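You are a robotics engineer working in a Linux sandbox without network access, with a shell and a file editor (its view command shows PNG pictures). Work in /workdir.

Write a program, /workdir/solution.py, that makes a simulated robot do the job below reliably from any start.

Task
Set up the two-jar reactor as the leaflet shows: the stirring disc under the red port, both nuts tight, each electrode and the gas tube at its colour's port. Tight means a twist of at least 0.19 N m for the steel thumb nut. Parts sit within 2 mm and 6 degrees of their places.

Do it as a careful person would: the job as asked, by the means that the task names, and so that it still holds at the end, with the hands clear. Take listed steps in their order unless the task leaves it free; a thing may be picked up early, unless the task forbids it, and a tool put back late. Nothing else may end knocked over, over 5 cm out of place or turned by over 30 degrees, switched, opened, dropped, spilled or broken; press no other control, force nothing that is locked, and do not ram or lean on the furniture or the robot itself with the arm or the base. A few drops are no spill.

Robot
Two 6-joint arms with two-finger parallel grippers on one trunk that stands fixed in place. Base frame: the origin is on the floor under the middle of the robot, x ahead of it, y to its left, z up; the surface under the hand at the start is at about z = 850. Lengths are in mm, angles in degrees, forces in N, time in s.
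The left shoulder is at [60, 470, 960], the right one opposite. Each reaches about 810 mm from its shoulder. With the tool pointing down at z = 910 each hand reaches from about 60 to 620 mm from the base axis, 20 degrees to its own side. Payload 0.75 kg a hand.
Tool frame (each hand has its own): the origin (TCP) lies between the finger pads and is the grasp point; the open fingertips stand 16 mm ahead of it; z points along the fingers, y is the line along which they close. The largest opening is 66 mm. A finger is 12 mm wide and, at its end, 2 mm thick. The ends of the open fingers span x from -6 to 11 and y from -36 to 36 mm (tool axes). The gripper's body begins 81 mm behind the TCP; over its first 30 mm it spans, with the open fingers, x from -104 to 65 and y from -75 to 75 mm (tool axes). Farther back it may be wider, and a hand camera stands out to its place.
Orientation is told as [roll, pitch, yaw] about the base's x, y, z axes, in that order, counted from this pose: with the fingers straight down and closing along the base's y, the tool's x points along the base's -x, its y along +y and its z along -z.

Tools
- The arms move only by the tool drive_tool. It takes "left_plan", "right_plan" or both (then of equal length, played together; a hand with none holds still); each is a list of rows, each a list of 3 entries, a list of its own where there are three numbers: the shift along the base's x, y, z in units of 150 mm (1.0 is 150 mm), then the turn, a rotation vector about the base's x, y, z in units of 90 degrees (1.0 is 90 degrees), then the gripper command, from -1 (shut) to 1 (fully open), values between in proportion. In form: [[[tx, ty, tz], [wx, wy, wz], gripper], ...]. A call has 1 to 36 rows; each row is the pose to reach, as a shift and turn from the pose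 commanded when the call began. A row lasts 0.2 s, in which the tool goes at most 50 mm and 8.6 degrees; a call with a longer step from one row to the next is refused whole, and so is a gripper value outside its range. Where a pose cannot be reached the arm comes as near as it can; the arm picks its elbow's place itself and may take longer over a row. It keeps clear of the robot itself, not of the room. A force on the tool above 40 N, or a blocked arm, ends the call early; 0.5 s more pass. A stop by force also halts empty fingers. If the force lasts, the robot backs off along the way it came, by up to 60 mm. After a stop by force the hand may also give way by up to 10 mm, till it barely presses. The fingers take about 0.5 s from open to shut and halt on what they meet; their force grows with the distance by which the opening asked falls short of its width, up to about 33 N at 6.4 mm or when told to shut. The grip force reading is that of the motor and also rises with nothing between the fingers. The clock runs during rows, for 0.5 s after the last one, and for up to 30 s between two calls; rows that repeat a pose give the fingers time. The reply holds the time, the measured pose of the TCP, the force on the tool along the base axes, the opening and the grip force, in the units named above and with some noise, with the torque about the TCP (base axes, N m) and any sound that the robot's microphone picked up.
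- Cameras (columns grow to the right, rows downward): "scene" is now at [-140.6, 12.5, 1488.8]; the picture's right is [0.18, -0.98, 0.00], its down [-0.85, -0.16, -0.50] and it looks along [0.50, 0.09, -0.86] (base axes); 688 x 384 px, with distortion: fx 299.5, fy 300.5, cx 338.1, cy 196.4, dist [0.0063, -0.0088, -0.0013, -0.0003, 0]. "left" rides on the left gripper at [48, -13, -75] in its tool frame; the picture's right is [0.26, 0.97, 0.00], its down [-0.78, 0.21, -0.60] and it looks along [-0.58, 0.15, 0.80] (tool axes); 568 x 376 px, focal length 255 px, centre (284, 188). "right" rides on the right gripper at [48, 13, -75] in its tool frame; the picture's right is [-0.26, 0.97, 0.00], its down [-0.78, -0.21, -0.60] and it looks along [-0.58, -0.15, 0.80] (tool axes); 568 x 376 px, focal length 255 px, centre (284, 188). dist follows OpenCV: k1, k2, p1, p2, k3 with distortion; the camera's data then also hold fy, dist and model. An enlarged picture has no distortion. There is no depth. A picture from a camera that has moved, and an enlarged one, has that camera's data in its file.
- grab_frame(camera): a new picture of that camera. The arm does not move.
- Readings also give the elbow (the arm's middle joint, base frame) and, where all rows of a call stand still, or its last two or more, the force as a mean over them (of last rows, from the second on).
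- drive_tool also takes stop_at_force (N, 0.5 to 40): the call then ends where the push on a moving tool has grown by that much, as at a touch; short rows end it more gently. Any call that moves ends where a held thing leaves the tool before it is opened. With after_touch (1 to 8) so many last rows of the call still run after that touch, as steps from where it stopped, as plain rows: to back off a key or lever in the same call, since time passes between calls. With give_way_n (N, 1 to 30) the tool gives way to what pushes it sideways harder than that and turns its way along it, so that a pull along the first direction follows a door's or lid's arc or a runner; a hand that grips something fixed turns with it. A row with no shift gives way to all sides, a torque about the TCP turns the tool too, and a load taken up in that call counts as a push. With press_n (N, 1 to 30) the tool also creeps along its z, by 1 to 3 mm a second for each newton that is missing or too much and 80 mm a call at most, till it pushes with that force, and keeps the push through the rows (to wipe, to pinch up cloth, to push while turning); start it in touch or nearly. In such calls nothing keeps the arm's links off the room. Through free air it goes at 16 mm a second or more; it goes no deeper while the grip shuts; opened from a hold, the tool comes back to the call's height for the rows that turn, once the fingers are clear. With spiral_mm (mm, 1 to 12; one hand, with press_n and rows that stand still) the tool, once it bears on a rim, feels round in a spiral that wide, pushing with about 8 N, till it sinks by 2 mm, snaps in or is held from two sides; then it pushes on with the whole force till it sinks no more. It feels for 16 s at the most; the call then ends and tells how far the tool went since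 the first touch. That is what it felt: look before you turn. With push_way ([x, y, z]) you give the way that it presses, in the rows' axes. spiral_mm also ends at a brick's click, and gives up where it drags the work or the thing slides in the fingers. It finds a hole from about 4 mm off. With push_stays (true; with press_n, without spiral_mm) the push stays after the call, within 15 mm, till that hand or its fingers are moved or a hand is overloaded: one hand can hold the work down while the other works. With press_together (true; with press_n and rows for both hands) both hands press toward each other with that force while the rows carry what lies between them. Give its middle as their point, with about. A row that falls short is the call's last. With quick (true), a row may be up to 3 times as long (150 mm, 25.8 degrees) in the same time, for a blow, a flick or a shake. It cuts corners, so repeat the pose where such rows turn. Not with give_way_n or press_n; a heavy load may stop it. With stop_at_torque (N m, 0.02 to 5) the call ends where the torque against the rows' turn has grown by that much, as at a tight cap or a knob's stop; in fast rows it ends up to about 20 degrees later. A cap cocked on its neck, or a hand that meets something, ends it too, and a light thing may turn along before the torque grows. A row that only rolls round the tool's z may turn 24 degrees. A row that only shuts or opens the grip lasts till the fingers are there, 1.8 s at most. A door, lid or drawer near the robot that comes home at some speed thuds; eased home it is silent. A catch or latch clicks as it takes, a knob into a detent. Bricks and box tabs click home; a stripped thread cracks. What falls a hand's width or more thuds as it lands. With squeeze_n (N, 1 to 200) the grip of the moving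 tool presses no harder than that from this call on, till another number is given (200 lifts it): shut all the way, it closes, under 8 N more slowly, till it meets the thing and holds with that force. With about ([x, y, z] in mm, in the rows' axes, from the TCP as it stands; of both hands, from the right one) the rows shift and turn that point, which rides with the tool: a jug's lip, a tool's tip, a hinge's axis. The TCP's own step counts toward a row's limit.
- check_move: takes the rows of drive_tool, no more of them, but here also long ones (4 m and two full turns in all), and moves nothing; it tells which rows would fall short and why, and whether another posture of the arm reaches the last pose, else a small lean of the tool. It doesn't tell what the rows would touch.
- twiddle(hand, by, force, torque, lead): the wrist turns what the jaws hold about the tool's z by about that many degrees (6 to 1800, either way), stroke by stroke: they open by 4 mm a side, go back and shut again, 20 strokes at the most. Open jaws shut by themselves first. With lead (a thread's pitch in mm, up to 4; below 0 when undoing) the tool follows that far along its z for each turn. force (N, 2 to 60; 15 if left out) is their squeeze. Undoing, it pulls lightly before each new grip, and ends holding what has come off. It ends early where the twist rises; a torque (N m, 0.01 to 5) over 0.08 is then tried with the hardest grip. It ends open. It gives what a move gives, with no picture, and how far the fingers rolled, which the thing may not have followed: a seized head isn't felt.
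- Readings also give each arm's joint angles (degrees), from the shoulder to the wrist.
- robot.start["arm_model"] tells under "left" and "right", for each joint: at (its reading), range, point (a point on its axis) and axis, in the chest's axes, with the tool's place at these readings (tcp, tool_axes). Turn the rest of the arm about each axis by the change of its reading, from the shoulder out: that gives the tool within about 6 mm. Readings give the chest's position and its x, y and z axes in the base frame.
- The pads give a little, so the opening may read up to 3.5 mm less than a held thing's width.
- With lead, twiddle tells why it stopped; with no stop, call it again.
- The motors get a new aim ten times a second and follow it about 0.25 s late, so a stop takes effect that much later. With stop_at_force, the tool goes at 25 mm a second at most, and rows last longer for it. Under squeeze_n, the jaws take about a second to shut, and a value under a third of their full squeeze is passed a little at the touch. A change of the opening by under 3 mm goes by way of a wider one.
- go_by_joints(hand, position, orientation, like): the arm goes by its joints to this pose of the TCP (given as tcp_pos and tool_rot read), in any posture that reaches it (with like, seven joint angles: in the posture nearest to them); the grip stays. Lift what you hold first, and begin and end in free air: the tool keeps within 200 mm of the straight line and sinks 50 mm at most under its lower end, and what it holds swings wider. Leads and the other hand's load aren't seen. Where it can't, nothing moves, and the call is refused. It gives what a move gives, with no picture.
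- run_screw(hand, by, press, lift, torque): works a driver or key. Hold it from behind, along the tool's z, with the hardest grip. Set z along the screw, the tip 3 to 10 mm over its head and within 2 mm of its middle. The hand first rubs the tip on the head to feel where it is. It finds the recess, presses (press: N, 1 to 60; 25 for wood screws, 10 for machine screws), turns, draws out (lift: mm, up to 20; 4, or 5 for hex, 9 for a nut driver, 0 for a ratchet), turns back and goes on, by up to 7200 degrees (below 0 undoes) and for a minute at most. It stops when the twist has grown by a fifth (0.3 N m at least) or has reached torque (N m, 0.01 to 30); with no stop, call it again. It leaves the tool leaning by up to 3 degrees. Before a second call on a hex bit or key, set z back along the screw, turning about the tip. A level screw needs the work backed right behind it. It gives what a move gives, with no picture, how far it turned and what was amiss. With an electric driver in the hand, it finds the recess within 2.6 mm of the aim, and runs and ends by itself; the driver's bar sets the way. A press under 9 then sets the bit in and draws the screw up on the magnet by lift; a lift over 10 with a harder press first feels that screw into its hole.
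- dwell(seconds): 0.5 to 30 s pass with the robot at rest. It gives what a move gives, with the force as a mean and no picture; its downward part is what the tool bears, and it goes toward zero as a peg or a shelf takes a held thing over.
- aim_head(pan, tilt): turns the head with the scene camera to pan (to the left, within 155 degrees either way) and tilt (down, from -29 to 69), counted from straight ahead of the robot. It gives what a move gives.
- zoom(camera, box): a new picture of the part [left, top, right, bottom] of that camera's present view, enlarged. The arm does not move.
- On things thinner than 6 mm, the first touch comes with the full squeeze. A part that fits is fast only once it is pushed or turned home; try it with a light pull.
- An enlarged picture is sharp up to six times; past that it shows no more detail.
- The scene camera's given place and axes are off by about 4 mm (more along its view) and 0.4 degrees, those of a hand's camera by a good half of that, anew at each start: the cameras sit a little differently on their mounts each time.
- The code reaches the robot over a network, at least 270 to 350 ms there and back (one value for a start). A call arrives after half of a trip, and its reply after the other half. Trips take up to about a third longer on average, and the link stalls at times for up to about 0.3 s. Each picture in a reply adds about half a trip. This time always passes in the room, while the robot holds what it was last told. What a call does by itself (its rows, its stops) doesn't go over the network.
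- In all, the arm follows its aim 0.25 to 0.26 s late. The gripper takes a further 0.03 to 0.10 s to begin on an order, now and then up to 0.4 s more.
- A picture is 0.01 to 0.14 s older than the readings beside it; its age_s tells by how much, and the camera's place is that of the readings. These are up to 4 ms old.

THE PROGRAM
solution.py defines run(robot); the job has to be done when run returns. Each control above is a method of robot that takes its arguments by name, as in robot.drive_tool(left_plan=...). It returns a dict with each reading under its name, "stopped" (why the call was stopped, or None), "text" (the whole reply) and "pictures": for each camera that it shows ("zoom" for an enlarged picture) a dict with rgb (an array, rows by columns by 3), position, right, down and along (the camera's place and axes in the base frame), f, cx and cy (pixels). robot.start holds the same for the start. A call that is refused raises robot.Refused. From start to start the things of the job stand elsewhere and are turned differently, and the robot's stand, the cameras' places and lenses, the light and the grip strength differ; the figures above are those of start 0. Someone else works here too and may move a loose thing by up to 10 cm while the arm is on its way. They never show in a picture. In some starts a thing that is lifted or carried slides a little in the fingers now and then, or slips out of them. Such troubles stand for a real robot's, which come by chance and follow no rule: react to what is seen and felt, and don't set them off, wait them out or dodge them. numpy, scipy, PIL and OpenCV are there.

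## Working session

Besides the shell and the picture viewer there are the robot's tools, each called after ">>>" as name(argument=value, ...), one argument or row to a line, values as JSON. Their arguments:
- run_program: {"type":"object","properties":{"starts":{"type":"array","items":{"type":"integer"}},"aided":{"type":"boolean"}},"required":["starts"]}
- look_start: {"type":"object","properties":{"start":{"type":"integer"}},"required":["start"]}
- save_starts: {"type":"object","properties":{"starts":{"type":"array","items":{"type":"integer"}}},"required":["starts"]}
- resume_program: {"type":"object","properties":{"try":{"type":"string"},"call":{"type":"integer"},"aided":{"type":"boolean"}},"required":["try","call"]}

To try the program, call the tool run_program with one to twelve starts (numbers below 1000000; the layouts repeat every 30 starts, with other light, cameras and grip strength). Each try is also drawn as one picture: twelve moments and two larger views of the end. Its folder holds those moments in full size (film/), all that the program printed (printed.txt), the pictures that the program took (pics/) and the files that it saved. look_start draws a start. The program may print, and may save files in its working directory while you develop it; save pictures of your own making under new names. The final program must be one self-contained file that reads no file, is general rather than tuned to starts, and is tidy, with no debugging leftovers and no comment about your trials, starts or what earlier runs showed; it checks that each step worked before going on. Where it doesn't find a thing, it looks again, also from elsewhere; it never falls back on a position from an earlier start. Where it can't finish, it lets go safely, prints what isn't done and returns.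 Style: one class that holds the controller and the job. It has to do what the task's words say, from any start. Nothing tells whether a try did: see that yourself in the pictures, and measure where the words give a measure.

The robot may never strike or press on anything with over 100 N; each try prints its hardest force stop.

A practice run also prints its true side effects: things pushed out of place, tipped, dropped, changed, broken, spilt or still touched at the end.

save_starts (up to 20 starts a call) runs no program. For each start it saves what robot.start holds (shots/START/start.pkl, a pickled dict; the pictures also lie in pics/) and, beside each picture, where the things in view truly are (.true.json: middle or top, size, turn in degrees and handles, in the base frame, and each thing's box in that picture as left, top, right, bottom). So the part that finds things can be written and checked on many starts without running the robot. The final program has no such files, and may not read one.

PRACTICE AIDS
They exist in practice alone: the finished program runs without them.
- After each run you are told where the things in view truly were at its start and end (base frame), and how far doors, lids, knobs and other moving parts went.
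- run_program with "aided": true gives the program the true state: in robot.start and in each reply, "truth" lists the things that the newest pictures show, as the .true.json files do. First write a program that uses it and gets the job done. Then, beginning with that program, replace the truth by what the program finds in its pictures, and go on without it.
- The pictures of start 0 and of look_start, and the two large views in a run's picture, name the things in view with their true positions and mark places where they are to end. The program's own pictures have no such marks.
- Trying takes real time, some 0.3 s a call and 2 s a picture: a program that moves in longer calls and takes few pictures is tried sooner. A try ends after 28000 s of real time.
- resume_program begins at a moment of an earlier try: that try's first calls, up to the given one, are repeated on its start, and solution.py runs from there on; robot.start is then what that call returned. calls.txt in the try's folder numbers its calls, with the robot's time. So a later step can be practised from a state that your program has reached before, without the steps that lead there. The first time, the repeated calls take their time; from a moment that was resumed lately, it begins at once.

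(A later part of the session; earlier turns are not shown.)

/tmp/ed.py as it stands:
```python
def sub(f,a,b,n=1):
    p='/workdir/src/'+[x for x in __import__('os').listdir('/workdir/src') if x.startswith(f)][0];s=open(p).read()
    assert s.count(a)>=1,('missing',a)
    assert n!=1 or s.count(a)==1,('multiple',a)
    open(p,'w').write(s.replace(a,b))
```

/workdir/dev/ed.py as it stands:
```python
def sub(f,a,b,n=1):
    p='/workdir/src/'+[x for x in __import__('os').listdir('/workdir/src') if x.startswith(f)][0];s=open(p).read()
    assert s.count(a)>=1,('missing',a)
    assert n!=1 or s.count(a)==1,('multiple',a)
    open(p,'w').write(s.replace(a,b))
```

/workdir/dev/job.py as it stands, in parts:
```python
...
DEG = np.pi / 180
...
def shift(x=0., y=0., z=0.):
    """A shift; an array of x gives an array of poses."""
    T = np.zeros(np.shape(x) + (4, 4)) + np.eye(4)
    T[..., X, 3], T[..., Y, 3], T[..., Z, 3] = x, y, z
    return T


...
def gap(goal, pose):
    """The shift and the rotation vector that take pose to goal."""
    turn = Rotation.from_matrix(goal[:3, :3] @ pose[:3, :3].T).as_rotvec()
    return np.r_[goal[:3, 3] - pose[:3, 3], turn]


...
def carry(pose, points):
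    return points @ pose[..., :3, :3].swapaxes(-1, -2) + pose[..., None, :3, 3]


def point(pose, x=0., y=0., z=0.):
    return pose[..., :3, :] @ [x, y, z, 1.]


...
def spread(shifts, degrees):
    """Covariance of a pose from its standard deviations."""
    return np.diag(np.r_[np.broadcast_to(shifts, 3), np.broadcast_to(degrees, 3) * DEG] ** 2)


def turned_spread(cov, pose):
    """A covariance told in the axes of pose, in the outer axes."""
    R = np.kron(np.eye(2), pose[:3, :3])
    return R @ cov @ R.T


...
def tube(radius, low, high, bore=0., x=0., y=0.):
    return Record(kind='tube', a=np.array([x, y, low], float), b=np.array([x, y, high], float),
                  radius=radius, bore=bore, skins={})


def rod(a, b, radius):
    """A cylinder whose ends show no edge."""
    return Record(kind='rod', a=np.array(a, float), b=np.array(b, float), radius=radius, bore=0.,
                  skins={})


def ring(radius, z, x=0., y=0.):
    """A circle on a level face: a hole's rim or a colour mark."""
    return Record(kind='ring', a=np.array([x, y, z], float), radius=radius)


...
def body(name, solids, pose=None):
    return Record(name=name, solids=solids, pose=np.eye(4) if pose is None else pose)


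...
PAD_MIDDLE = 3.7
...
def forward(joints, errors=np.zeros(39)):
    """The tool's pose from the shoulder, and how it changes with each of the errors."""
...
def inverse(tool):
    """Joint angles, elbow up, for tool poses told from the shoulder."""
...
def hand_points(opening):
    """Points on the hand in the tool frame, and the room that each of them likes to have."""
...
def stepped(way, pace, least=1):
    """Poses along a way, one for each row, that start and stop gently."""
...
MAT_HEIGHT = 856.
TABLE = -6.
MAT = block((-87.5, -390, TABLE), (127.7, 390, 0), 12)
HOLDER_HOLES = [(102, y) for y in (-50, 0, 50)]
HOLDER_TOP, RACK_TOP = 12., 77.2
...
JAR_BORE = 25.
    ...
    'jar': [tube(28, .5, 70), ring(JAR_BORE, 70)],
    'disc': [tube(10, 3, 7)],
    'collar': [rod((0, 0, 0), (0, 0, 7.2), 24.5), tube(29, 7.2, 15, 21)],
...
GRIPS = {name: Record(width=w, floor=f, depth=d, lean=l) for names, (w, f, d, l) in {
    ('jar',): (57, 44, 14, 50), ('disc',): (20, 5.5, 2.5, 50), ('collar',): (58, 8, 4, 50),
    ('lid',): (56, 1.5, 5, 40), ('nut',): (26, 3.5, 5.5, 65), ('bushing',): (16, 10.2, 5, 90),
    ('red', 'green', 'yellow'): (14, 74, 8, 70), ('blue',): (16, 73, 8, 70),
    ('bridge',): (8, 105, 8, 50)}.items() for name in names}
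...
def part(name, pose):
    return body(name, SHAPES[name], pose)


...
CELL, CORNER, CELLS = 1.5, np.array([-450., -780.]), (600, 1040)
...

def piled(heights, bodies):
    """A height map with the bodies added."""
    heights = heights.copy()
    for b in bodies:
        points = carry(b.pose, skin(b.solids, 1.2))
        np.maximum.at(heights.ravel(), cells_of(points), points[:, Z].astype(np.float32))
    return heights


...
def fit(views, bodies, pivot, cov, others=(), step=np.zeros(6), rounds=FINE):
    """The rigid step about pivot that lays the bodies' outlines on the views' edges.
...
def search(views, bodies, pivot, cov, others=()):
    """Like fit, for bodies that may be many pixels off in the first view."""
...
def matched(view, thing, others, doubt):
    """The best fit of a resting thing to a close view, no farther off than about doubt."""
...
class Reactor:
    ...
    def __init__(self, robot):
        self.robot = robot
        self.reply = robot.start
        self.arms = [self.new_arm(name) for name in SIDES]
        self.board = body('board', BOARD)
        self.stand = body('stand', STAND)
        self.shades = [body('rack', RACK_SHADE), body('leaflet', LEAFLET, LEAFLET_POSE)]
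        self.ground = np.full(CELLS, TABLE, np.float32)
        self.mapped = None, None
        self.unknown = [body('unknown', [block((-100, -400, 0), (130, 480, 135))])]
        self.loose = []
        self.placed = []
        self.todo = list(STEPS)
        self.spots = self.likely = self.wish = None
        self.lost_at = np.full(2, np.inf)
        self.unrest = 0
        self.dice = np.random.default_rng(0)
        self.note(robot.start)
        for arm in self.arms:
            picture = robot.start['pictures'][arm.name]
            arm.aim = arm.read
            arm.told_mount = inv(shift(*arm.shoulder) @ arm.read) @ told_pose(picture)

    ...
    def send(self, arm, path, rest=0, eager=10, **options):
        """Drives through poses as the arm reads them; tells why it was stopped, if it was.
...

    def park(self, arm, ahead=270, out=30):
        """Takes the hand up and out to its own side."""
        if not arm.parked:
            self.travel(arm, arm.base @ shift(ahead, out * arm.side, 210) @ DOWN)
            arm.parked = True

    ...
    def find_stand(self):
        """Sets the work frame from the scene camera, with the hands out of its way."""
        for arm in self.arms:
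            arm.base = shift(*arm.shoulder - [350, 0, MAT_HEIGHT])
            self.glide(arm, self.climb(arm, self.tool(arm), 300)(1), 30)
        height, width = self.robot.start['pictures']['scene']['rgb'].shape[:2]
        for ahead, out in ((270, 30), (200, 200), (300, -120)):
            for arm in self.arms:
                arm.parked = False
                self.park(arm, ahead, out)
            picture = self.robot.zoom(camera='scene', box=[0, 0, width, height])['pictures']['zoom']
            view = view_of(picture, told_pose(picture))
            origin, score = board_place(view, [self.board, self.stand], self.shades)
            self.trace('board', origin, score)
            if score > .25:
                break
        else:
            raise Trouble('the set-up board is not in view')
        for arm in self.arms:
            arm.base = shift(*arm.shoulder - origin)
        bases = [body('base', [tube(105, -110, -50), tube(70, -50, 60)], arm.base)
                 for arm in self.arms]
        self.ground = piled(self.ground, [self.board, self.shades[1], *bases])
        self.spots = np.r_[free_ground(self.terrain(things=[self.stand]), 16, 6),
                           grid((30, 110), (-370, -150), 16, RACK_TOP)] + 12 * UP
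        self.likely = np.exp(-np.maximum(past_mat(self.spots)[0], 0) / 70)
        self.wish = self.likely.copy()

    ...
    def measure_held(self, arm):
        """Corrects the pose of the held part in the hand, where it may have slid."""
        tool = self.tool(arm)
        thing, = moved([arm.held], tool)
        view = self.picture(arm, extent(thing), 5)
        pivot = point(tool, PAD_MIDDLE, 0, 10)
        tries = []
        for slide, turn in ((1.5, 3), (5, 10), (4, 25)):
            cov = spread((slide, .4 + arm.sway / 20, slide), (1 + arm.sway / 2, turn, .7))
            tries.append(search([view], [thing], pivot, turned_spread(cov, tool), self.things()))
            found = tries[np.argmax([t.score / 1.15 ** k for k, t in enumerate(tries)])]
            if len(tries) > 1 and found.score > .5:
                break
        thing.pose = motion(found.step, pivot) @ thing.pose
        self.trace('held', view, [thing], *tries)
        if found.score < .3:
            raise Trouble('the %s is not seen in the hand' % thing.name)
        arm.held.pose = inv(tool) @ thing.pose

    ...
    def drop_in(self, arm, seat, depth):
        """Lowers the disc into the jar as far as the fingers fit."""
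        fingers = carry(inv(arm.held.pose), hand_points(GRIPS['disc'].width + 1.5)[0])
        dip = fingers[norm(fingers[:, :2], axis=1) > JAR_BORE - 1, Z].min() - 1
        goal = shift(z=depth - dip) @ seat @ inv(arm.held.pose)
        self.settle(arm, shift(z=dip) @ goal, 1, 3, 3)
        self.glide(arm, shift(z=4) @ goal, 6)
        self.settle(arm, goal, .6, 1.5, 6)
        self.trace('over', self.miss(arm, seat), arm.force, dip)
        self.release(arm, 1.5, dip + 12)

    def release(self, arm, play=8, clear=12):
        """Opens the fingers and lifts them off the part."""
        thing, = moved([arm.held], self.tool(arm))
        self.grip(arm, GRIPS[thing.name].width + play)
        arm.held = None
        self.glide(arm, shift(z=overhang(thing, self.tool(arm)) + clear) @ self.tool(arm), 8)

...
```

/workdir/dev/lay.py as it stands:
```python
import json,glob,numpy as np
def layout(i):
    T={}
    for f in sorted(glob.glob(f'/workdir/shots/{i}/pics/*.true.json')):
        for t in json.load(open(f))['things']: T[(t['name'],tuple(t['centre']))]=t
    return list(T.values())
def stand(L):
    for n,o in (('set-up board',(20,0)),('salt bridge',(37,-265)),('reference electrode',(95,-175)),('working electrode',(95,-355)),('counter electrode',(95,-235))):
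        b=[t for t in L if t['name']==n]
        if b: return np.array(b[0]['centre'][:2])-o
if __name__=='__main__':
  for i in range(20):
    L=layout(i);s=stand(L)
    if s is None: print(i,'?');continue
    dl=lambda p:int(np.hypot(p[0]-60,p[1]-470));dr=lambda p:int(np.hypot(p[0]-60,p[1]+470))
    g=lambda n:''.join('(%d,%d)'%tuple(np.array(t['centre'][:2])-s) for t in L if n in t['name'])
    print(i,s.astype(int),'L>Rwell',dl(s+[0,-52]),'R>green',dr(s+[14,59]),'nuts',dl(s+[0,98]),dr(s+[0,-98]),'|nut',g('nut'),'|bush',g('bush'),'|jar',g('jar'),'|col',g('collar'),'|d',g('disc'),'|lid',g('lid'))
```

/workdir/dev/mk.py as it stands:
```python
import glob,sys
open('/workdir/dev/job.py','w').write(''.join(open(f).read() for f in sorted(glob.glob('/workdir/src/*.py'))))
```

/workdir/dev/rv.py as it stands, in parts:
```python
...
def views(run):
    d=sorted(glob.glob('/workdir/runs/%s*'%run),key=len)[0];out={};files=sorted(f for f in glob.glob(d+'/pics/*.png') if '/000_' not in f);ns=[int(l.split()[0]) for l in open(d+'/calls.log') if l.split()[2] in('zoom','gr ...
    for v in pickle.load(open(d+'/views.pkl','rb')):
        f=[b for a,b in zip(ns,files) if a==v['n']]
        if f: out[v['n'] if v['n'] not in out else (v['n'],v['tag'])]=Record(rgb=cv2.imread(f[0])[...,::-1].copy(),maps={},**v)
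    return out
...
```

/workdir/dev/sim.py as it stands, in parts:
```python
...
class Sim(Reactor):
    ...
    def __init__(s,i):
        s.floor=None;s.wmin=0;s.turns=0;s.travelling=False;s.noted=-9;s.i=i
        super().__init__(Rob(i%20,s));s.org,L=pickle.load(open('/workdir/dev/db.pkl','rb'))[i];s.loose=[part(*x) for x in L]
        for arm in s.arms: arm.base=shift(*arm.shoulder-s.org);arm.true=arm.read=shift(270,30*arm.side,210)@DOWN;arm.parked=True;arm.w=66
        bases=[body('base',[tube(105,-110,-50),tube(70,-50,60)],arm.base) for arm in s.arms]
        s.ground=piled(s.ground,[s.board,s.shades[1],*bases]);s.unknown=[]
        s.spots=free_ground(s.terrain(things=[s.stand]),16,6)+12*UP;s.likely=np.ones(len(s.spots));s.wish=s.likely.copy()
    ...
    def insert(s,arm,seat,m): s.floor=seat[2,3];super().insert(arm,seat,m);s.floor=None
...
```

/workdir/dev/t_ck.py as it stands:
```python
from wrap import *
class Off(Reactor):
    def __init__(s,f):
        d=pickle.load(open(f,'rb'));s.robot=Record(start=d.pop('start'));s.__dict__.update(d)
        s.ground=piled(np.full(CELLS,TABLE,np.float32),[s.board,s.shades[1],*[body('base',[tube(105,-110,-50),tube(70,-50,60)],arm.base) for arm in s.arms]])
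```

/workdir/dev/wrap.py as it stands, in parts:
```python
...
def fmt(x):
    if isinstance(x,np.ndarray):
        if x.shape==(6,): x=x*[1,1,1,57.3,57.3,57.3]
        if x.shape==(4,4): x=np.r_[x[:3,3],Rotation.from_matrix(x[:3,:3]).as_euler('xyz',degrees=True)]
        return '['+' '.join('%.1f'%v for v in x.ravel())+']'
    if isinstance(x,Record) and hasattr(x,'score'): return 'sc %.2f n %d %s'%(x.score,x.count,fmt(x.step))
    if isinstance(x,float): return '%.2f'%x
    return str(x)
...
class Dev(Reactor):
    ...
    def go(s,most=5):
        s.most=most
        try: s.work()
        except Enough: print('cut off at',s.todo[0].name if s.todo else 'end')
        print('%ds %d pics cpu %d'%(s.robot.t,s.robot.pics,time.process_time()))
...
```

View /workdir/pics/m.png

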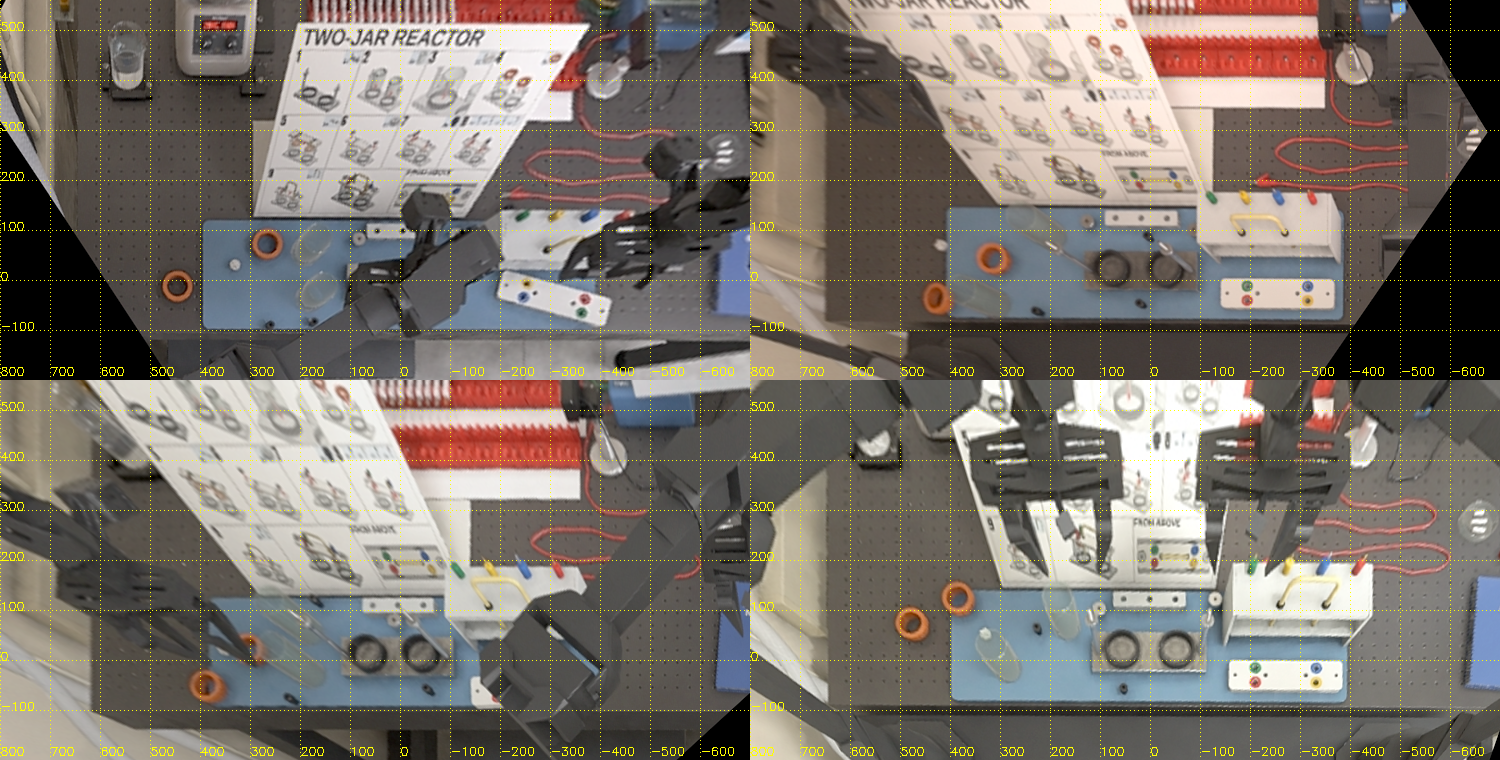

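```bash
cd /workdir/runs; python3 - <<'E'
import glob,re,numpy as np
rows=[]
for f in sorted(glob.glob('027_start*/log.txt')):
    held=None
    for l in open(f):
        if ' held ' in l and 'DROP' not in l:
            T=[(float(a),np.array(b.split(),float)) for a,b in re.findall(r'sc ([\d.]+) n \d+ \[([^\]]*)\]',l)]
            k=np.argmax([t[0]/1.15**k for k,t in enumerate(T)]);held=(np.hypot(*T[k][1][3:5]),T[k][0],k,l.split()[0])
        if 'DROP' in l:
            w=l.split();t=int(w[9]);t=min(t,180-t);d=np.hypot(float(w[14]),float(w[16]))
            rows.append((held[0],t,d,w[3],w[5],w[7],held[1],held[2],f[9:11],held[3],w[18]))
rows.sort(key=lambda r:-r[1])
for r in rows[:34]: print('meas %.1f true %d off %.0f'%r[:3],*r[3:])
R=np.array([r[:3] for r in rows],float)
for t in range(7): m=R[:,1]==t;print(t,m.sum(),R[m,0].mean().round(1),R[m,2].mean().round(1),R[m,2].max().round(1))
print([(round(r[0],1),r[1]) for r in rows[34:] if r[0]>1.5])
E
```

```text
meas 0.4 true 23 off 32 soft8 11 -5 0.56 0 19 52 180
meas 6.4 true 6 off 3 soft8 -44 0 0.65 1 15 165 0
meas 5.6 true 6 off 2 p1.5 44 0 0.68 1 3/ 124 0
meas 5.5 true 6 off 4 p20 44 0 0.67 1 3/ 167 0
meas 5.4 true 6 off 6 p8 -44 0 0.66 1 3/ 378 0
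meas 6.4 true 6 off 1 p20 43 0 0.64 1 5/ 112 0
meas 5.4 true 6 off 1 soft1.5 0 0 0.63 1 5/ 250 0
meas 5.6 true 6 off 4 soft1.5 44 0 0.72 1 5/ 367 0
meas 4.9 true 5 off 1 p20 -1 0 0.64 1 0/ 106 0
meas 4.7 true 5 off 1 p20 44 0 0.66 1 15 114 0
meas 4.7 true 5 off 2 p1.5 44 0 0.65 1 15 296 0
meas 5.1 true 5 off 3 p20 0 0 0.71 1 19 235 180
meas 3.9 true 5 off 7 soft1.5 0 0 0.61 1 19 257 180
meas 0.1 true 5 off 2 soft1.5 -44 0 0.6 0 3/ 312 0
meas 5.5 true 5 off 2 p20 -44 0 0.68 1 4/ 252 0
meas 5.6 true 5 off 2 soft8 44 0 0.73 1 5/ 158 0
meas 5.2 true 5 off 8 soft8 0 0 0.61 1 5/ 274 0
meas 5.2 true 5 off 6 p1.5 0 0 0.6 1 6/ 156 0
meas 4.2 true 5 off 1 soft8 44 0 0.73 1 6/ 250 180
meas 5.2 true 5 off 2 p20 -44 0 0.66 1 7/ 267 0
meas 4.8 true 5 off 4 soft1.5 -44 5 0.63 1 7/ 286 0
meas 3.4 true 4 off 2 soft1.5 44 -15 0.86 1 15 142 0
meas 3.4 true 4 off 1 p8 -44 20 0.7 1 15 316 0
meas 4.0 true 4 off 3 p20 44 20 0.68 1 15 339 0
meas 4.4 true 4 off 0 p8 44 0 0.61 1 19 96 180
meas 3.6 true 4 off 1 p8 0 -15 0.82 1 19 215 180
meas 3.1 true 4 off 1 p8 -44 -15 0.89 1 3/ 146 0
meas 3.2 true 4 off 0 p1.5 2 -15 0.88 1 3/ 241 0
meas 4.4 true 4 off 2 p8 4 0 0.67 1 3/ 264 0
meas 3.0 true 4 off 1 p20 43 -15 0.81 1 3/ 400 0
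meas 4.7 true 4 off 1 soft8 1 -15 0.83 1 4/ 68 0
meas 3.4 true 4 off 0 p1.5 44 20 0.72 1 4/ 207 0
meas 3.9 true 4 off 1 p8 44 20 0.64 1 5/ 87 0
meas 4.2 true 4 off 0 p8 -44 20 0.69 1 5/ 318 0
0 24 0.3 0.3 1.4
1 42 0.6 0.5 4.1
2 8 1.2 0.5 1.4
3 9 3.0 3.3 16.1
4 16 3.8 2.5 22.8
5 13 4.5 3.1 7.6
6 7 5.8 3.1 6.0
[(np.float64(3.6), 4), (np.float64(3.5), 4), (np.float64(4.3), 4), (np.float64(2.8), 3), (np.float64(3.1), 3), (np.float64(3.4), 3), (np.float64(2.9), 3), (np.float64(2.8), 3), (np.float64(2.5), 3), (np.float64(2.9), 3), (np.float64(2.9), 3), (np.float64(3.4), 3), (np.float64(2.9), 2)]
```

```bash
cd /workdir/dev; ls ../runs/027_start5/pics | sed -n 40,46p; cat > t_disc.py <<'E'
from wrap import *
import glob
def load(run,v):
    f=glob.glob(run+'/pics/%03d_*.png'%v['n'])
    return Record(rgb=cv2.imread(f[0])[...,::-1].copy(),focal=v['focal'],centre=v['centre'],pose=v['pose'],covers=v['covers'],maps={})
def samples():
    out=[]
    for run in sorted(glob.glob('/workdir/runs/027_start*')):
        cks=sorted(int(f.split('ck')[-1][:-4]) for f in glob.glob(run+'/ck*.pkl'))
        for v in pickle.load(open(run+'/views.pkl','rb')):
            if v['tag']=='held':
                d=pickle.load(open(run+'/ck%d.pkl'%max(c for c in cks if c<v['n']),'rb'));arm=[a for a in d['arms'] if a.held][0]
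                tool=v['pose']@inv(arm.mount);out.append((load(run,v),tool,tool@arm.held.pose,run[-7:],v['n']))
    return out
if __name__=='__main__':
    S=samples()[1::3];print(len(S))
    M={'now':[tube(10,3,7)],'3.7-7':[tube(10,3.7,7)],'3.7-6.5':[tube(10,3.7,6.4)],'9.7':[tube(9.7,3.5,7)],'9.7b':[tube(9.7,4,7)],'9.5':[tube(9.5,3.5,7)],'ch':[tube(10,3.7,6.3),ring(9.3,7)],'top':[ring(9.5,7),rod((0,0,3.7),(0,0,6.3),10)]}
    for k,m in M.items():
        R=[]
        for view,tool,pose,*_ in S:
            pivot=point(tool,PAD_MIDDLE,0,10);r=[]
            for slide,turn,sw in ((1.5,.1,.1),(5,10,1)):
                f=search([view],[body('disc',m,pose)],pivot,turned_spread(spread((slide,.4,slide),(sw,turn,.7)),tool));r+=[f.score,norm(f.step[3:5])/DEG,norm(f.step[:3])]
            R.append(r)
        R=np.array(R);print(k,'firm sc %.2f min %.2f shift %.1f | free sc %.2f tilt mean %.1f max %.1f; ratio max %.2f'%(R[:,0].mean(),R[:,0].min(),R[:,2].mean(),R[:,3].mean(),R[:,4].mean(),R[:,4].max(),(R[:,3]/R[:,0]).max()),flush=True)
E
python3 t_disc.py
```

```text
030_zoom.png
031_zoom.json
031_zoom.png
032_zoom.json
032_zoom.png
033_zoom.json
033_zoom.pngTraceback (most recent call last):
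  File "/workdir/dev/t_disc.py", line 16, in <module>
    S=samples()[1::3];print(len(S))
      ~~~~~~~^^
  File "/workdir/dev/t_disc.py", line 13, in samples
    tool=v['pose']@inv(arm.mount);out.append((load(run,v),tool,tool@arm.held.pose,run[-7:],v['n']))
                                              ~~~~^^^^^^^
  File "/workdir/dev/t_disc.py", line 5, in load
    return Record(rgb=cv2.imread(f[0])[...,::-1].copy(),focal=v['focal'],centre=v['centre'],pose=v['pose'],covers=v['covers'],maps={})
                                 ~^^^
IndexError: list index out of range
```

```bash
cd /workdir/dev; ls ../runs/027_start5/pics | tail -4; grep -c "zoom\|grab_frame" ../runs/027_start5/calls.log; cat rv.py | head -20
```

```text
435_left.json
435_left.png
438_left.json
438_left.png
141
from wrap import *
import glob
def views(run):
    d=sorted(glob.glob('/workdir/runs/%s*'%run),key=len)[0];out={};files=sorted(f for f in glob.glob(d+'/pics/*.png') if '/000_' not in f);ns=[int(l.split()[0]) for l in open(d+'/calls.log') if l.split()[2] in('zoom','grab_frame')]
    for v in pickle.load(open(d+'/views.pkl','rb')):
        f=[b for a,b in zip(ns,files) if a==v['n']]
        if f: out[v['n'] if v['n'] not in out else (v['n'],v['tag'])]=Record(rgb=cv2.imread(f[0])[...,::-1].copy(),maps={},**v)
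    return out
def tri(obs):
    A=np.zeros((3,3));b=np.zeros(3)
    for v,uv in obs:
        d=unit(v.pose[:3,:3]@np.r_[(np.array(uv)-v.centre)/v.focal,1]);M=np.eye(3)-np.outer(d,d);A+=M;b+=M@v.pose[:3,3]
    return np.linalg.solve(A,b)
```

```bash
cd /workdir/dev; python3 - <<'E'
s=open('t_disc.py').read()
s=s.replace("""    f=glob.glob(run+'/pics/%03d_*.png'%v['n'])
""","""    files=sorted(f for f in glob.glob(run+'/pics/*.png') if '/000_' not in f);ns=[int(l.split()[0]) for l in open(run+'/calls.log') if l.split()[2] in('zoom','grab_frame')]
    f=[b for a,b in zip(ns,files) if a==v['n']]
""")
open('t_disc.py','w').write(s)
E
python3 t_disc.py
```

```text
40
now firm sc 0.58 min 0.42 shift 0.6 | free sc 0.67 tilt mean 3.6 max 6.4; ratio max 1.57
3.7-7 firm sc 0.63 min 0.43 shift 0.6 | free sc 0.68 tilt mean 2.5 max 6.0; ratio max 1.39
3.7-6.5 firm sc 0.77 min 0.56 shift 0.7 | free sc 0.78 tilt mean 1.1 max 5.2; ratio max 1.35
9.7 firm sc 0.68 min 0.54 shift 0.7 | free sc 0.73 tilt mean 2.2 max 8.8; ratio max 1.36
9.7b firm sc 0.68 min 0.51 shift 0.7 | free sc 0.77 tilt mean 1.7 max 7.9; ratio max 1.59
9.5 firm sc 0.63 min 0.49 shift 0.6 | free sc 0.73 tilt mean 2.4 max 7.0; ratio max 1.54
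ch firm sc 0.66 min 0.45 shift 0.7 | free sc 0.68 tilt mean 1.1 max 4.7; ratio max 1.29
top firm sc 0.71 min 0.54 shift 0.6 | free sc 0.70 tilt mean 2.6 max 8.8; ratio max 1.29
```

```bash
cd /workdir/dev; cat > t_disc2.py <<'E'
from t_disc import *
S=samples()[::3]
M={'a':[tube(10,3.7,6.4)],'b':[tube(9.9,3.8,6.3)],'c':[tube(10,4,6.2)],'d':[tube(9.8,3.8,6.5)],'e':[tube(10,3.6,6.2)]}
for k,m in M.items():
    R=[]
    for view,tool,pose,*_ in S:
        pivot=point(tool,PAD_MIDDLE,0,10)
        R.append(search([view],[body('disc',m,pose)],pivot,turned_spread(spread((1.5,.4,1.5),(.1,.1,.7)),tool)).score)
    print(k,np.mean(R).round(2),np.sort(R)[:3].round(2).tolist())
V=[]
for run in sorted(glob.glob('/workdir/runs/02[67]_start*')):
    n=0
    for v in pickle.load(open(run+'/views.pkl','rb')):
        if v['tag'] in('see_disc','see_nut','sits_disc') and v['n']<(60 if '027' in run else 400): V.append((run[-11:],v['tag'],v['n'],load(run,v),v['bodies'][0][1]))
print(len(V))
for run,tag,n,view,pose in V:
    r=[]
    for m in ([tube(10,3,7)],[tube(10,3.7,6.4)]):
        SHAPES['disc']=m;r.append(matched(view,part('disc',pose),[],3).score if tag!='sits_disc' else search([view],[part('disc',pose)],point(pose),spread((6,6,.6),1)).score)
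    r.append(matched(view,part('nut',pose),[],3).score)
    print(tag[-5:],'%.2f %.2f|%.2f'%tuple(r),end='; ')
E
python3 t_disc2.py | fold -w 250
```

```text
(no output)
```

```bash
cd /workdir/dev; sed -i 's/^S=samples()\[::3\]/S=samples()[::4];print(len(S),flush=True)/; s/    print(k,np.mean(R).round(2),np.sort(R)\[:3\].round(2).tolist())/    print(k,np.mean(R).round(2),np.sort(R)[:3].round(2).tolist(),flush=True)/; s/^V=\[\]/del S;V=[]/; s/end=.; .)/end="; ",flush=True);view.maps.clear()/' t_disc2.py; python3 t_disc2.py > /tmp/o 2>&1; echo $?; fold -w 250 /tmp/o
```

```text
0
30
a 0.76 [0.51, 0.56, 0.62]
b 0.76 [0.57, 0.61, 0.61]
c 0.73 [0.48, 0.59, 0.6]
d 0.72 [0.58, 0.59, 0.63]
e 0.75 [0.54, 0.55, 0.58]
135
e_nut 0.35 0.40|0.89; e_nut 0.91 0.94|0.50; _disc 0.89 0.90|0.51; e_nut 0.56 0.52|0.45; e_nut 0.46 0.35|0.85; e_nut 0.30 0.32|0.58; e_nut 0.38 0.34|0.66; _disc 0.89 0.93|0.52; _disc 0.76 0.93|0.34; _disc 0.62 0.63|0.37; e_nut 0.29 0.30|0.72; e_nut 0.
30 0.32|0.65; e_nut 0.39 0.43|0.89; _disc 0.83 0.90|0.47; e_nut 0.37 0.26|0.94; e_nut 0.28 0.31|0.17; e_nut 0.20 0.23|0.28; _disc 0.54 0.57|0.37; _disc 0.25 0.32|0.25; _disc 0.13 0.16|0.10; _disc 0.14 0.33|0.14; _disc 0.32 0.38|0.29; _disc 0.50 0.55|
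0.36; e_nut 0.05 0.07|0.07; e_nut 0.31 0.23|0.28; e_nut 0.44 0.51|0.89; _disc 0.41 0.43|0.36; e_nut 0.69 0.67|0.50; _disc 0.80 0.91|0.60; e_nut 0.33 0.38|1.00; e_nut 0.41 0.43|0.63; e_nut 0.40 0.43|0.55; _disc 0.76 0.89|0.33; _disc 0.69 0.84|0.29; _d
isc 0.62 0.68|0.21; e_nut 0.36 0.35|0.67; e_nut 0.32 0.38|0.61; _disc 0.76 0.81|0.34; e_nut 0.50 0.45|0.91; e_nut 0.50 0.53|0.89; e_nut 0.15 0.19|0.33; e_nut 0.35 0.32|0.25; _disc 0.29 0.27|0.22; _disc 0.18 0.27|0.29; _disc 0.45 0.46|0.13; _disc 0.34
 0.38|0.15; _disc 0.24 0.23|0.15; e_nut 0.24 0.24|0.31; e_nut 0.30 0.23|0.28; e_nut 0.37 0.39|0.35; e_nut 0.37 0.38|0.84; _disc 0.47 0.86|0.37; _disc 0.70 0.82|0.44; e_nut 0.41 0.39|0.81; _disc 0.43 0.48|0.27; _disc 0.48 0.47|0.20; _disc 0.41 0.41|0.
28; _disc 0.44 0.48|0.30; _disc 0.37 0.38|0.25; _disc 0.37 0.42|0.34; _disc 0.17 0.25|0.20; e_nut 0.30 0.31|0.25; e_nut 0.30 0.40|0.29; e_nut 0.43 0.44|0.93; e_nut 0.71 0.72|0.37; _disc 0.72 0.83|0.42; e_nut 0.44 0.46|0.90; e_nut 0.44 0.42|0.70; e_nu
t 0.32 0.29|0.60; _disc 0.81 0.91|0.27; _disc 0.83 0.92|0.25; _disc 0.89 0.93|0.37; _disc 0.72 0.92|0.34; _disc 0.60 0.64|0.22; e_nut 0.46 0.55|0.95; _disc 0.76 0.90|0.37; e_nut 0.41 0.43|0.90; e_nut 0.31 0.31|0.62; e_nut 0.31 0.32|0.64; _disc 0.87 0
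.87|0.36; _disc 0.89 0.92|0.31; _disc 0.56 0.66|0.22; e_nut 0.48 0.45|0.66; e_nut 0.37 0.39|0.65; e_nut 0.42 0.48|0.83; _disc 0.85 0.92|0.36; e_nut 0.45 0.39|0.90; e_nut 0.22 0.19|0.19; e_nut 0.63 0.62|0.29; _disc 0.47 0.48|0.28; _disc 0.53 0.60|0.32
; _disc 0.35 0.41|0.19; e_nut 0.37 0.25|0.22; e_nut 0.21 0.28|0.12; e_nut 0.40 0.39|0.86; _disc 0.84 0.92|0.40; e_nut 0.44 0.41|0.87; _disc 1.00 1.00|0.54; _disc 0.88 0.95|0.42; _disc 0.71 0.82|0.28; e_nut 0.43 0.48|0.92; e_nut 0.51 0.49|0.55; e_nut 
0.43 0.48|0.86; _disc 0.94 0.93|0.46; e_nut 0.35 0.34|0.88; _disc 0.69 0.86|0.35; e_nut 0.44 0.40|0.88; _disc 0.78 0.91|0.31; _disc 0.74 0.89|0.27; e_nut 0.47 0.47|0.91; _disc 0.75 0.90|0.42; e_nut 0.67 0.62|0.58; e_nut 0.70 0.64|0.43; e_nut 0.40 0.4
7|0.91; e_nut 0.41 0.48|0.90; e_nut 0.73 0.86|0.51; _disc 0.82 0.88|0.36; e_nut 0.49 0.41|0.94; _disc 0.98 0.96|0.45; e_nut 0.57 0.56|0.78; e_nut 0.45 0.41|0.88; _disc 0.82 0.83|0.42; _disc 0.96 0.96|0.50; _disc 0.92 0.93|0.44; e_nut 0.42 0.38|0.88; 
e_nut 0.61 0.69|0.55; _disc 0.78 0.83|0.43; e_nut 0.48 0.46|0.93; _disc 1.00 1.00|0.33; _disc 0.90 0.96|0.43; e_nut 0.53 0.54|0.70; e_nut 0.36 0.37|0.84; _disc 0.84 0.91|0.41; _disc 1.00 1.00|0.47; _disc 0.89 0.96|0.35; 
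```

```bash
cd /workdir/dev; python3 - <<'E'
from ed import *
sub('b',"'disc': [tube(10, 3, 7)],","'disc': [tube(9.9, 3.8, 6.3)],")
sub('e',"""        tries = []
        for slide, turn in ((1.5, 3), (5, 10), (4, 25)):
            cov = spread((slide, .4 + arm.sway / 20, slide), (1 + arm.sway / 2, turn, .7))
""","""        give = .03 if thing.name == 'disc' else 1
        tries = []
        for slide, turn in ((1.5, 3 * give), (5, 10 * give), (4, 25)):
            cov = spread((slide, .4 + arm.sway / 20, slide), (give + arm.sway / 2, turn, .7))
""")
sub('e','''        """Corrects the pose of the held part in the hand, where it may have slid."""''','''        """Corrects the pose of the held part in the hand, where it may have slid.

        The flat disc's outline tells little of a slight tilt, so only a large one counts for it.
        """''')
sub('e',"""hand_points(GRIPS['disc'].width + 1.5)[0])
        dip = fingers[norm(fingers[:, :2], axis=1) > JAR_BORE - 1, Z].min() - 1""","""hand_points(GRIPS['disc'].width + 2.5)[0])
        dip = fingers[norm(fingers[:, :2], axis=1) > JAR_BORE - 1.5, Z].min() - 1""")
sub('e',"self.release(arm, 1.5, dip + 12)","self.release(arm, 2.5, dip + 12)")
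sub('e','"""Lowers the disc into the jar as far as the fingers fit."""','"""Lowers the disc into the jar as far as the fingers fit, and lets it go level."""')
sub('b',"TABLE = -6.\n","TABLE = -6.\nWALL_Y, BACK_ROW_X = 630., 345.\n")
sub('b','''def piled(heights, bodies):''','''def bare_table():
    """The height map of the table, closed off at the wall and at the gear that stands behind."""
    x, y = (CORNER[k] + CELL * np.indices(CELLS)[k] for k in (X, Y))
    return np.where((y > WALL_Y) | (x > BACK_ROW_X), 600, TABLE).astype(np.float32)


def piled(heights, bodies):''')
sub('d',"self.ground = np.full(CELLS, TABLE, np.float32)","self.ground = np.full(CELLS, TABLE, np.float32)")
sub('d',"self.ground = piled(self.ground, [self.board,","self.ground = piled(bare_table(), [self.board,")
sub('d',"((270, 30), (200, 200), (300, -120))","((270, 10), (170, -40), (300, -120))")
sub('d',"def park(self, arm, ahead=270, out=30):","def park(self, arm, ahead=270, out=10):")
E
sed -i 's/piled(np.full(CELLS,TABLE,np.float32),/piled(bare_table(),/' wrap.py t_ck.py; sed -i 's/s.ground=piled(s.ground,/s.ground=piled(bare_table(),/; s/shift(270,30\*arm.side,210)/shift(270,10*arm.side,210)/' sim.py; python3 mk.py
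cat > x_elbow.py <<'E'
from wrap import *
class XE(Dev):
    def trial(s):
        s.find_stand();arm=s.arms[0];q0=inverse(arm.read);out=[]
        def q(e): return np.array([-25,22-(e-32)/2,e,0,60,0])*DEG
        print(fmt(s.tool(arm,q(45))),fmt(s.tool(arm,q(15))))
        assert min(s.tool(arm,q(e))[2,3] for e in (45,15))>380
        s.send(arm,stepped(lambda t:forward(q0+t*(q(45)-q0))[0],35))
        for e in (32,28,24,21,18,15):
            a=inverse(arm.read);st=s.send(arm,[forward(a+t*(q(e)-a))[0] for t in (.3,.6,1)],1)
            out.append('%d:%.1f/%.1fmm%s'%(e,inverse(arm.read)[2]/DEG,norm(gap(arm.read,forward(q(e))[0])[:3]),'S' if st else ''))
            if st: break
        print('elbow',*out)
E
python3 -c "
from wrap import *
for e in (45,32,15):
    T=shift(60-385,470+40,104)@forward(np.array([-25,22-(e-32)/2,e,0,60,0])*DEG)[0];print(fmt(T),carry(T,hand_points(66)[0]).min(0),carry(T,hand_points(66)[0]).max(0))
"
cat > ../solution.py <<'E'
import sys
sys.path.insert(0,'/workdir/dev')
from x_elbow import *
def run(robot):
    XE(robot).trial()
E
```

```text
[192.3 268.8 423.5 -180.0 59.5 155.0] [-13.6 224.7 403.1] [220.2 387.8 581.7]
[212.2 259.5 455.0 180.0 66.0 155.0] [ -2.5 216.9 424.0] [240.8 383.2 604.9]
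[227.8 252.2 489.2 180.0 74.5 155.0] [  5.2 211.5 445.2] [257.0 380.5 625.5]
```

>>> run_program(
  starts=[3],
  aided=true,
)

```text
start 3: the program ran to its end; ended at 29 s after 12 calls; force stops 0; side effects: none; picture: runs/028_start3/film.png
truly, at the start (base frame, mm): cell jar middle [357.0, 140.0, 891.0], turned -90.0 degrees; sealing collar middle [460.0, 226.0, 863.0], turned 175.0 degrees; cell jar middle [447.0, 149.0, 891.0], turned 96.0 degrees; sealing collar middle [379.0, 401.0, 857.0], turned -96.0 degrees; stirring disc middle [422.0, 288.0, 861.0], turned 31.0 degrees; cell lid middle [356.0, -339.0, 861.0], turned 75.0 degrees; bushing middle [301.0, 221.0, 865.0], turned 172.0 degrees; bushing middle [307.0, 136.0, 865.0], turned -84.0 degrees; working electrode middle [480.0, -395.0, 912.0], turned -90.0 degrees; reference electrode middle [480.0, -215.0, 912.0], turned -90.0 degrees; counter electrode middle [480.0, -275.0, 912.0], turned -90.0 degrees; gas tube middle [480.0, -335.0, 915.0], turned -90.0 degrees; salt bridge middle [422.0, -305.0, 930.0], turned -90.0 degrees; steel thumb nut middle [471.0, 46.0, 862.0], turned -104.0 degrees; steel thumb nut middle [480.0, -145.0, 862.0], turned -90.0 degrees; set-up board middle [405.0, -40.0, 891.0], turned -90.0 degrees
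truly, at the end (base frame, mm): cell jar middle [357.0, 140.0, 891.0], turned -90.0 degrees; sealing collar middle [460.0, 226.0, 863.0], turned 175.0 degrees; cell jar middle [447.0, 149.0, 891.0], turned 96.0 degrees; sealing collar middle [379.0, 401.0, 857.0], turned -96.0 degrees; stirring disc middle [422.0, 288.0, 861.0], turned 31.0 degrees; cell lid middle [356.0, -339.0, 861.0], turned 75.0 degrees; bushing middle [301.0, 221.0, 865.0], turned 172.0 degrees; bushing middle [307.0, 136.0, 865.0], turned -84.0 degrees; working electrode middle [480.0, -395.0, 912.0], turned -90.0 degrees; reference electrode middle [480.0, -215.0, 912.0], turned -90.0 degrees; counter electrode middle [480.0, -275.0, 912.0], turned -90.0 degrees; gas tube middle [480.0, -335.0, 915.0], turned -90.0 degrees; salt bridge middle [422.0, -305.0, 930.0], turned -90.0 degrees; steel thumb nut middle [471.0, 46.0, 862.0], turned -104.0 degrees; steel thumb nut middle [480.0, -145.0, 862.0], turned -90.0 degrees; notebook middle [430.0, -745.0, 856.0], turned -94.0 degrees
[202.8 264.0 424.2 -180.0 59.5 155.0] [238.4 247.4 489.9 180.0 74.5 155.0]
elbow 32:32.7/2.4mm 28:26.4/2.9mm 24:24.2/5.8mm 21:20.2/9.1mm 18:18.1/9.1mm 15:13.1/7.8mm
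```

```bash
cd /workdir; cat > solution.py <<'E'
import sys
sys.path.insert(0,'/workdir/dev')
from wrap import *
def run(robot):
    Dev(robot).go()
E
rm -rf src_bak3; cp -r src src_bak3; cd dev; timeout 500 python3 sim.py 3 | tail -3
```

```text
== 3 [385.0 -40.0]
The reactor is set up.
pull3 pull6 pull3 nut:r-10/1 jar:l35/5 jar:l-15/1 dis:l15/1 col:l35/5 col:l15/1 lid:r10/0 nut:l25/2 nut:l40/18 bus:l15/1 bus:l10/0 bus:r-15/2 gre:r30/4 red:r30/4 yel:r10/0 blu:r-10/0 bri:r25/3 | calls 570 pics 157 t 1047 cpu 82
```

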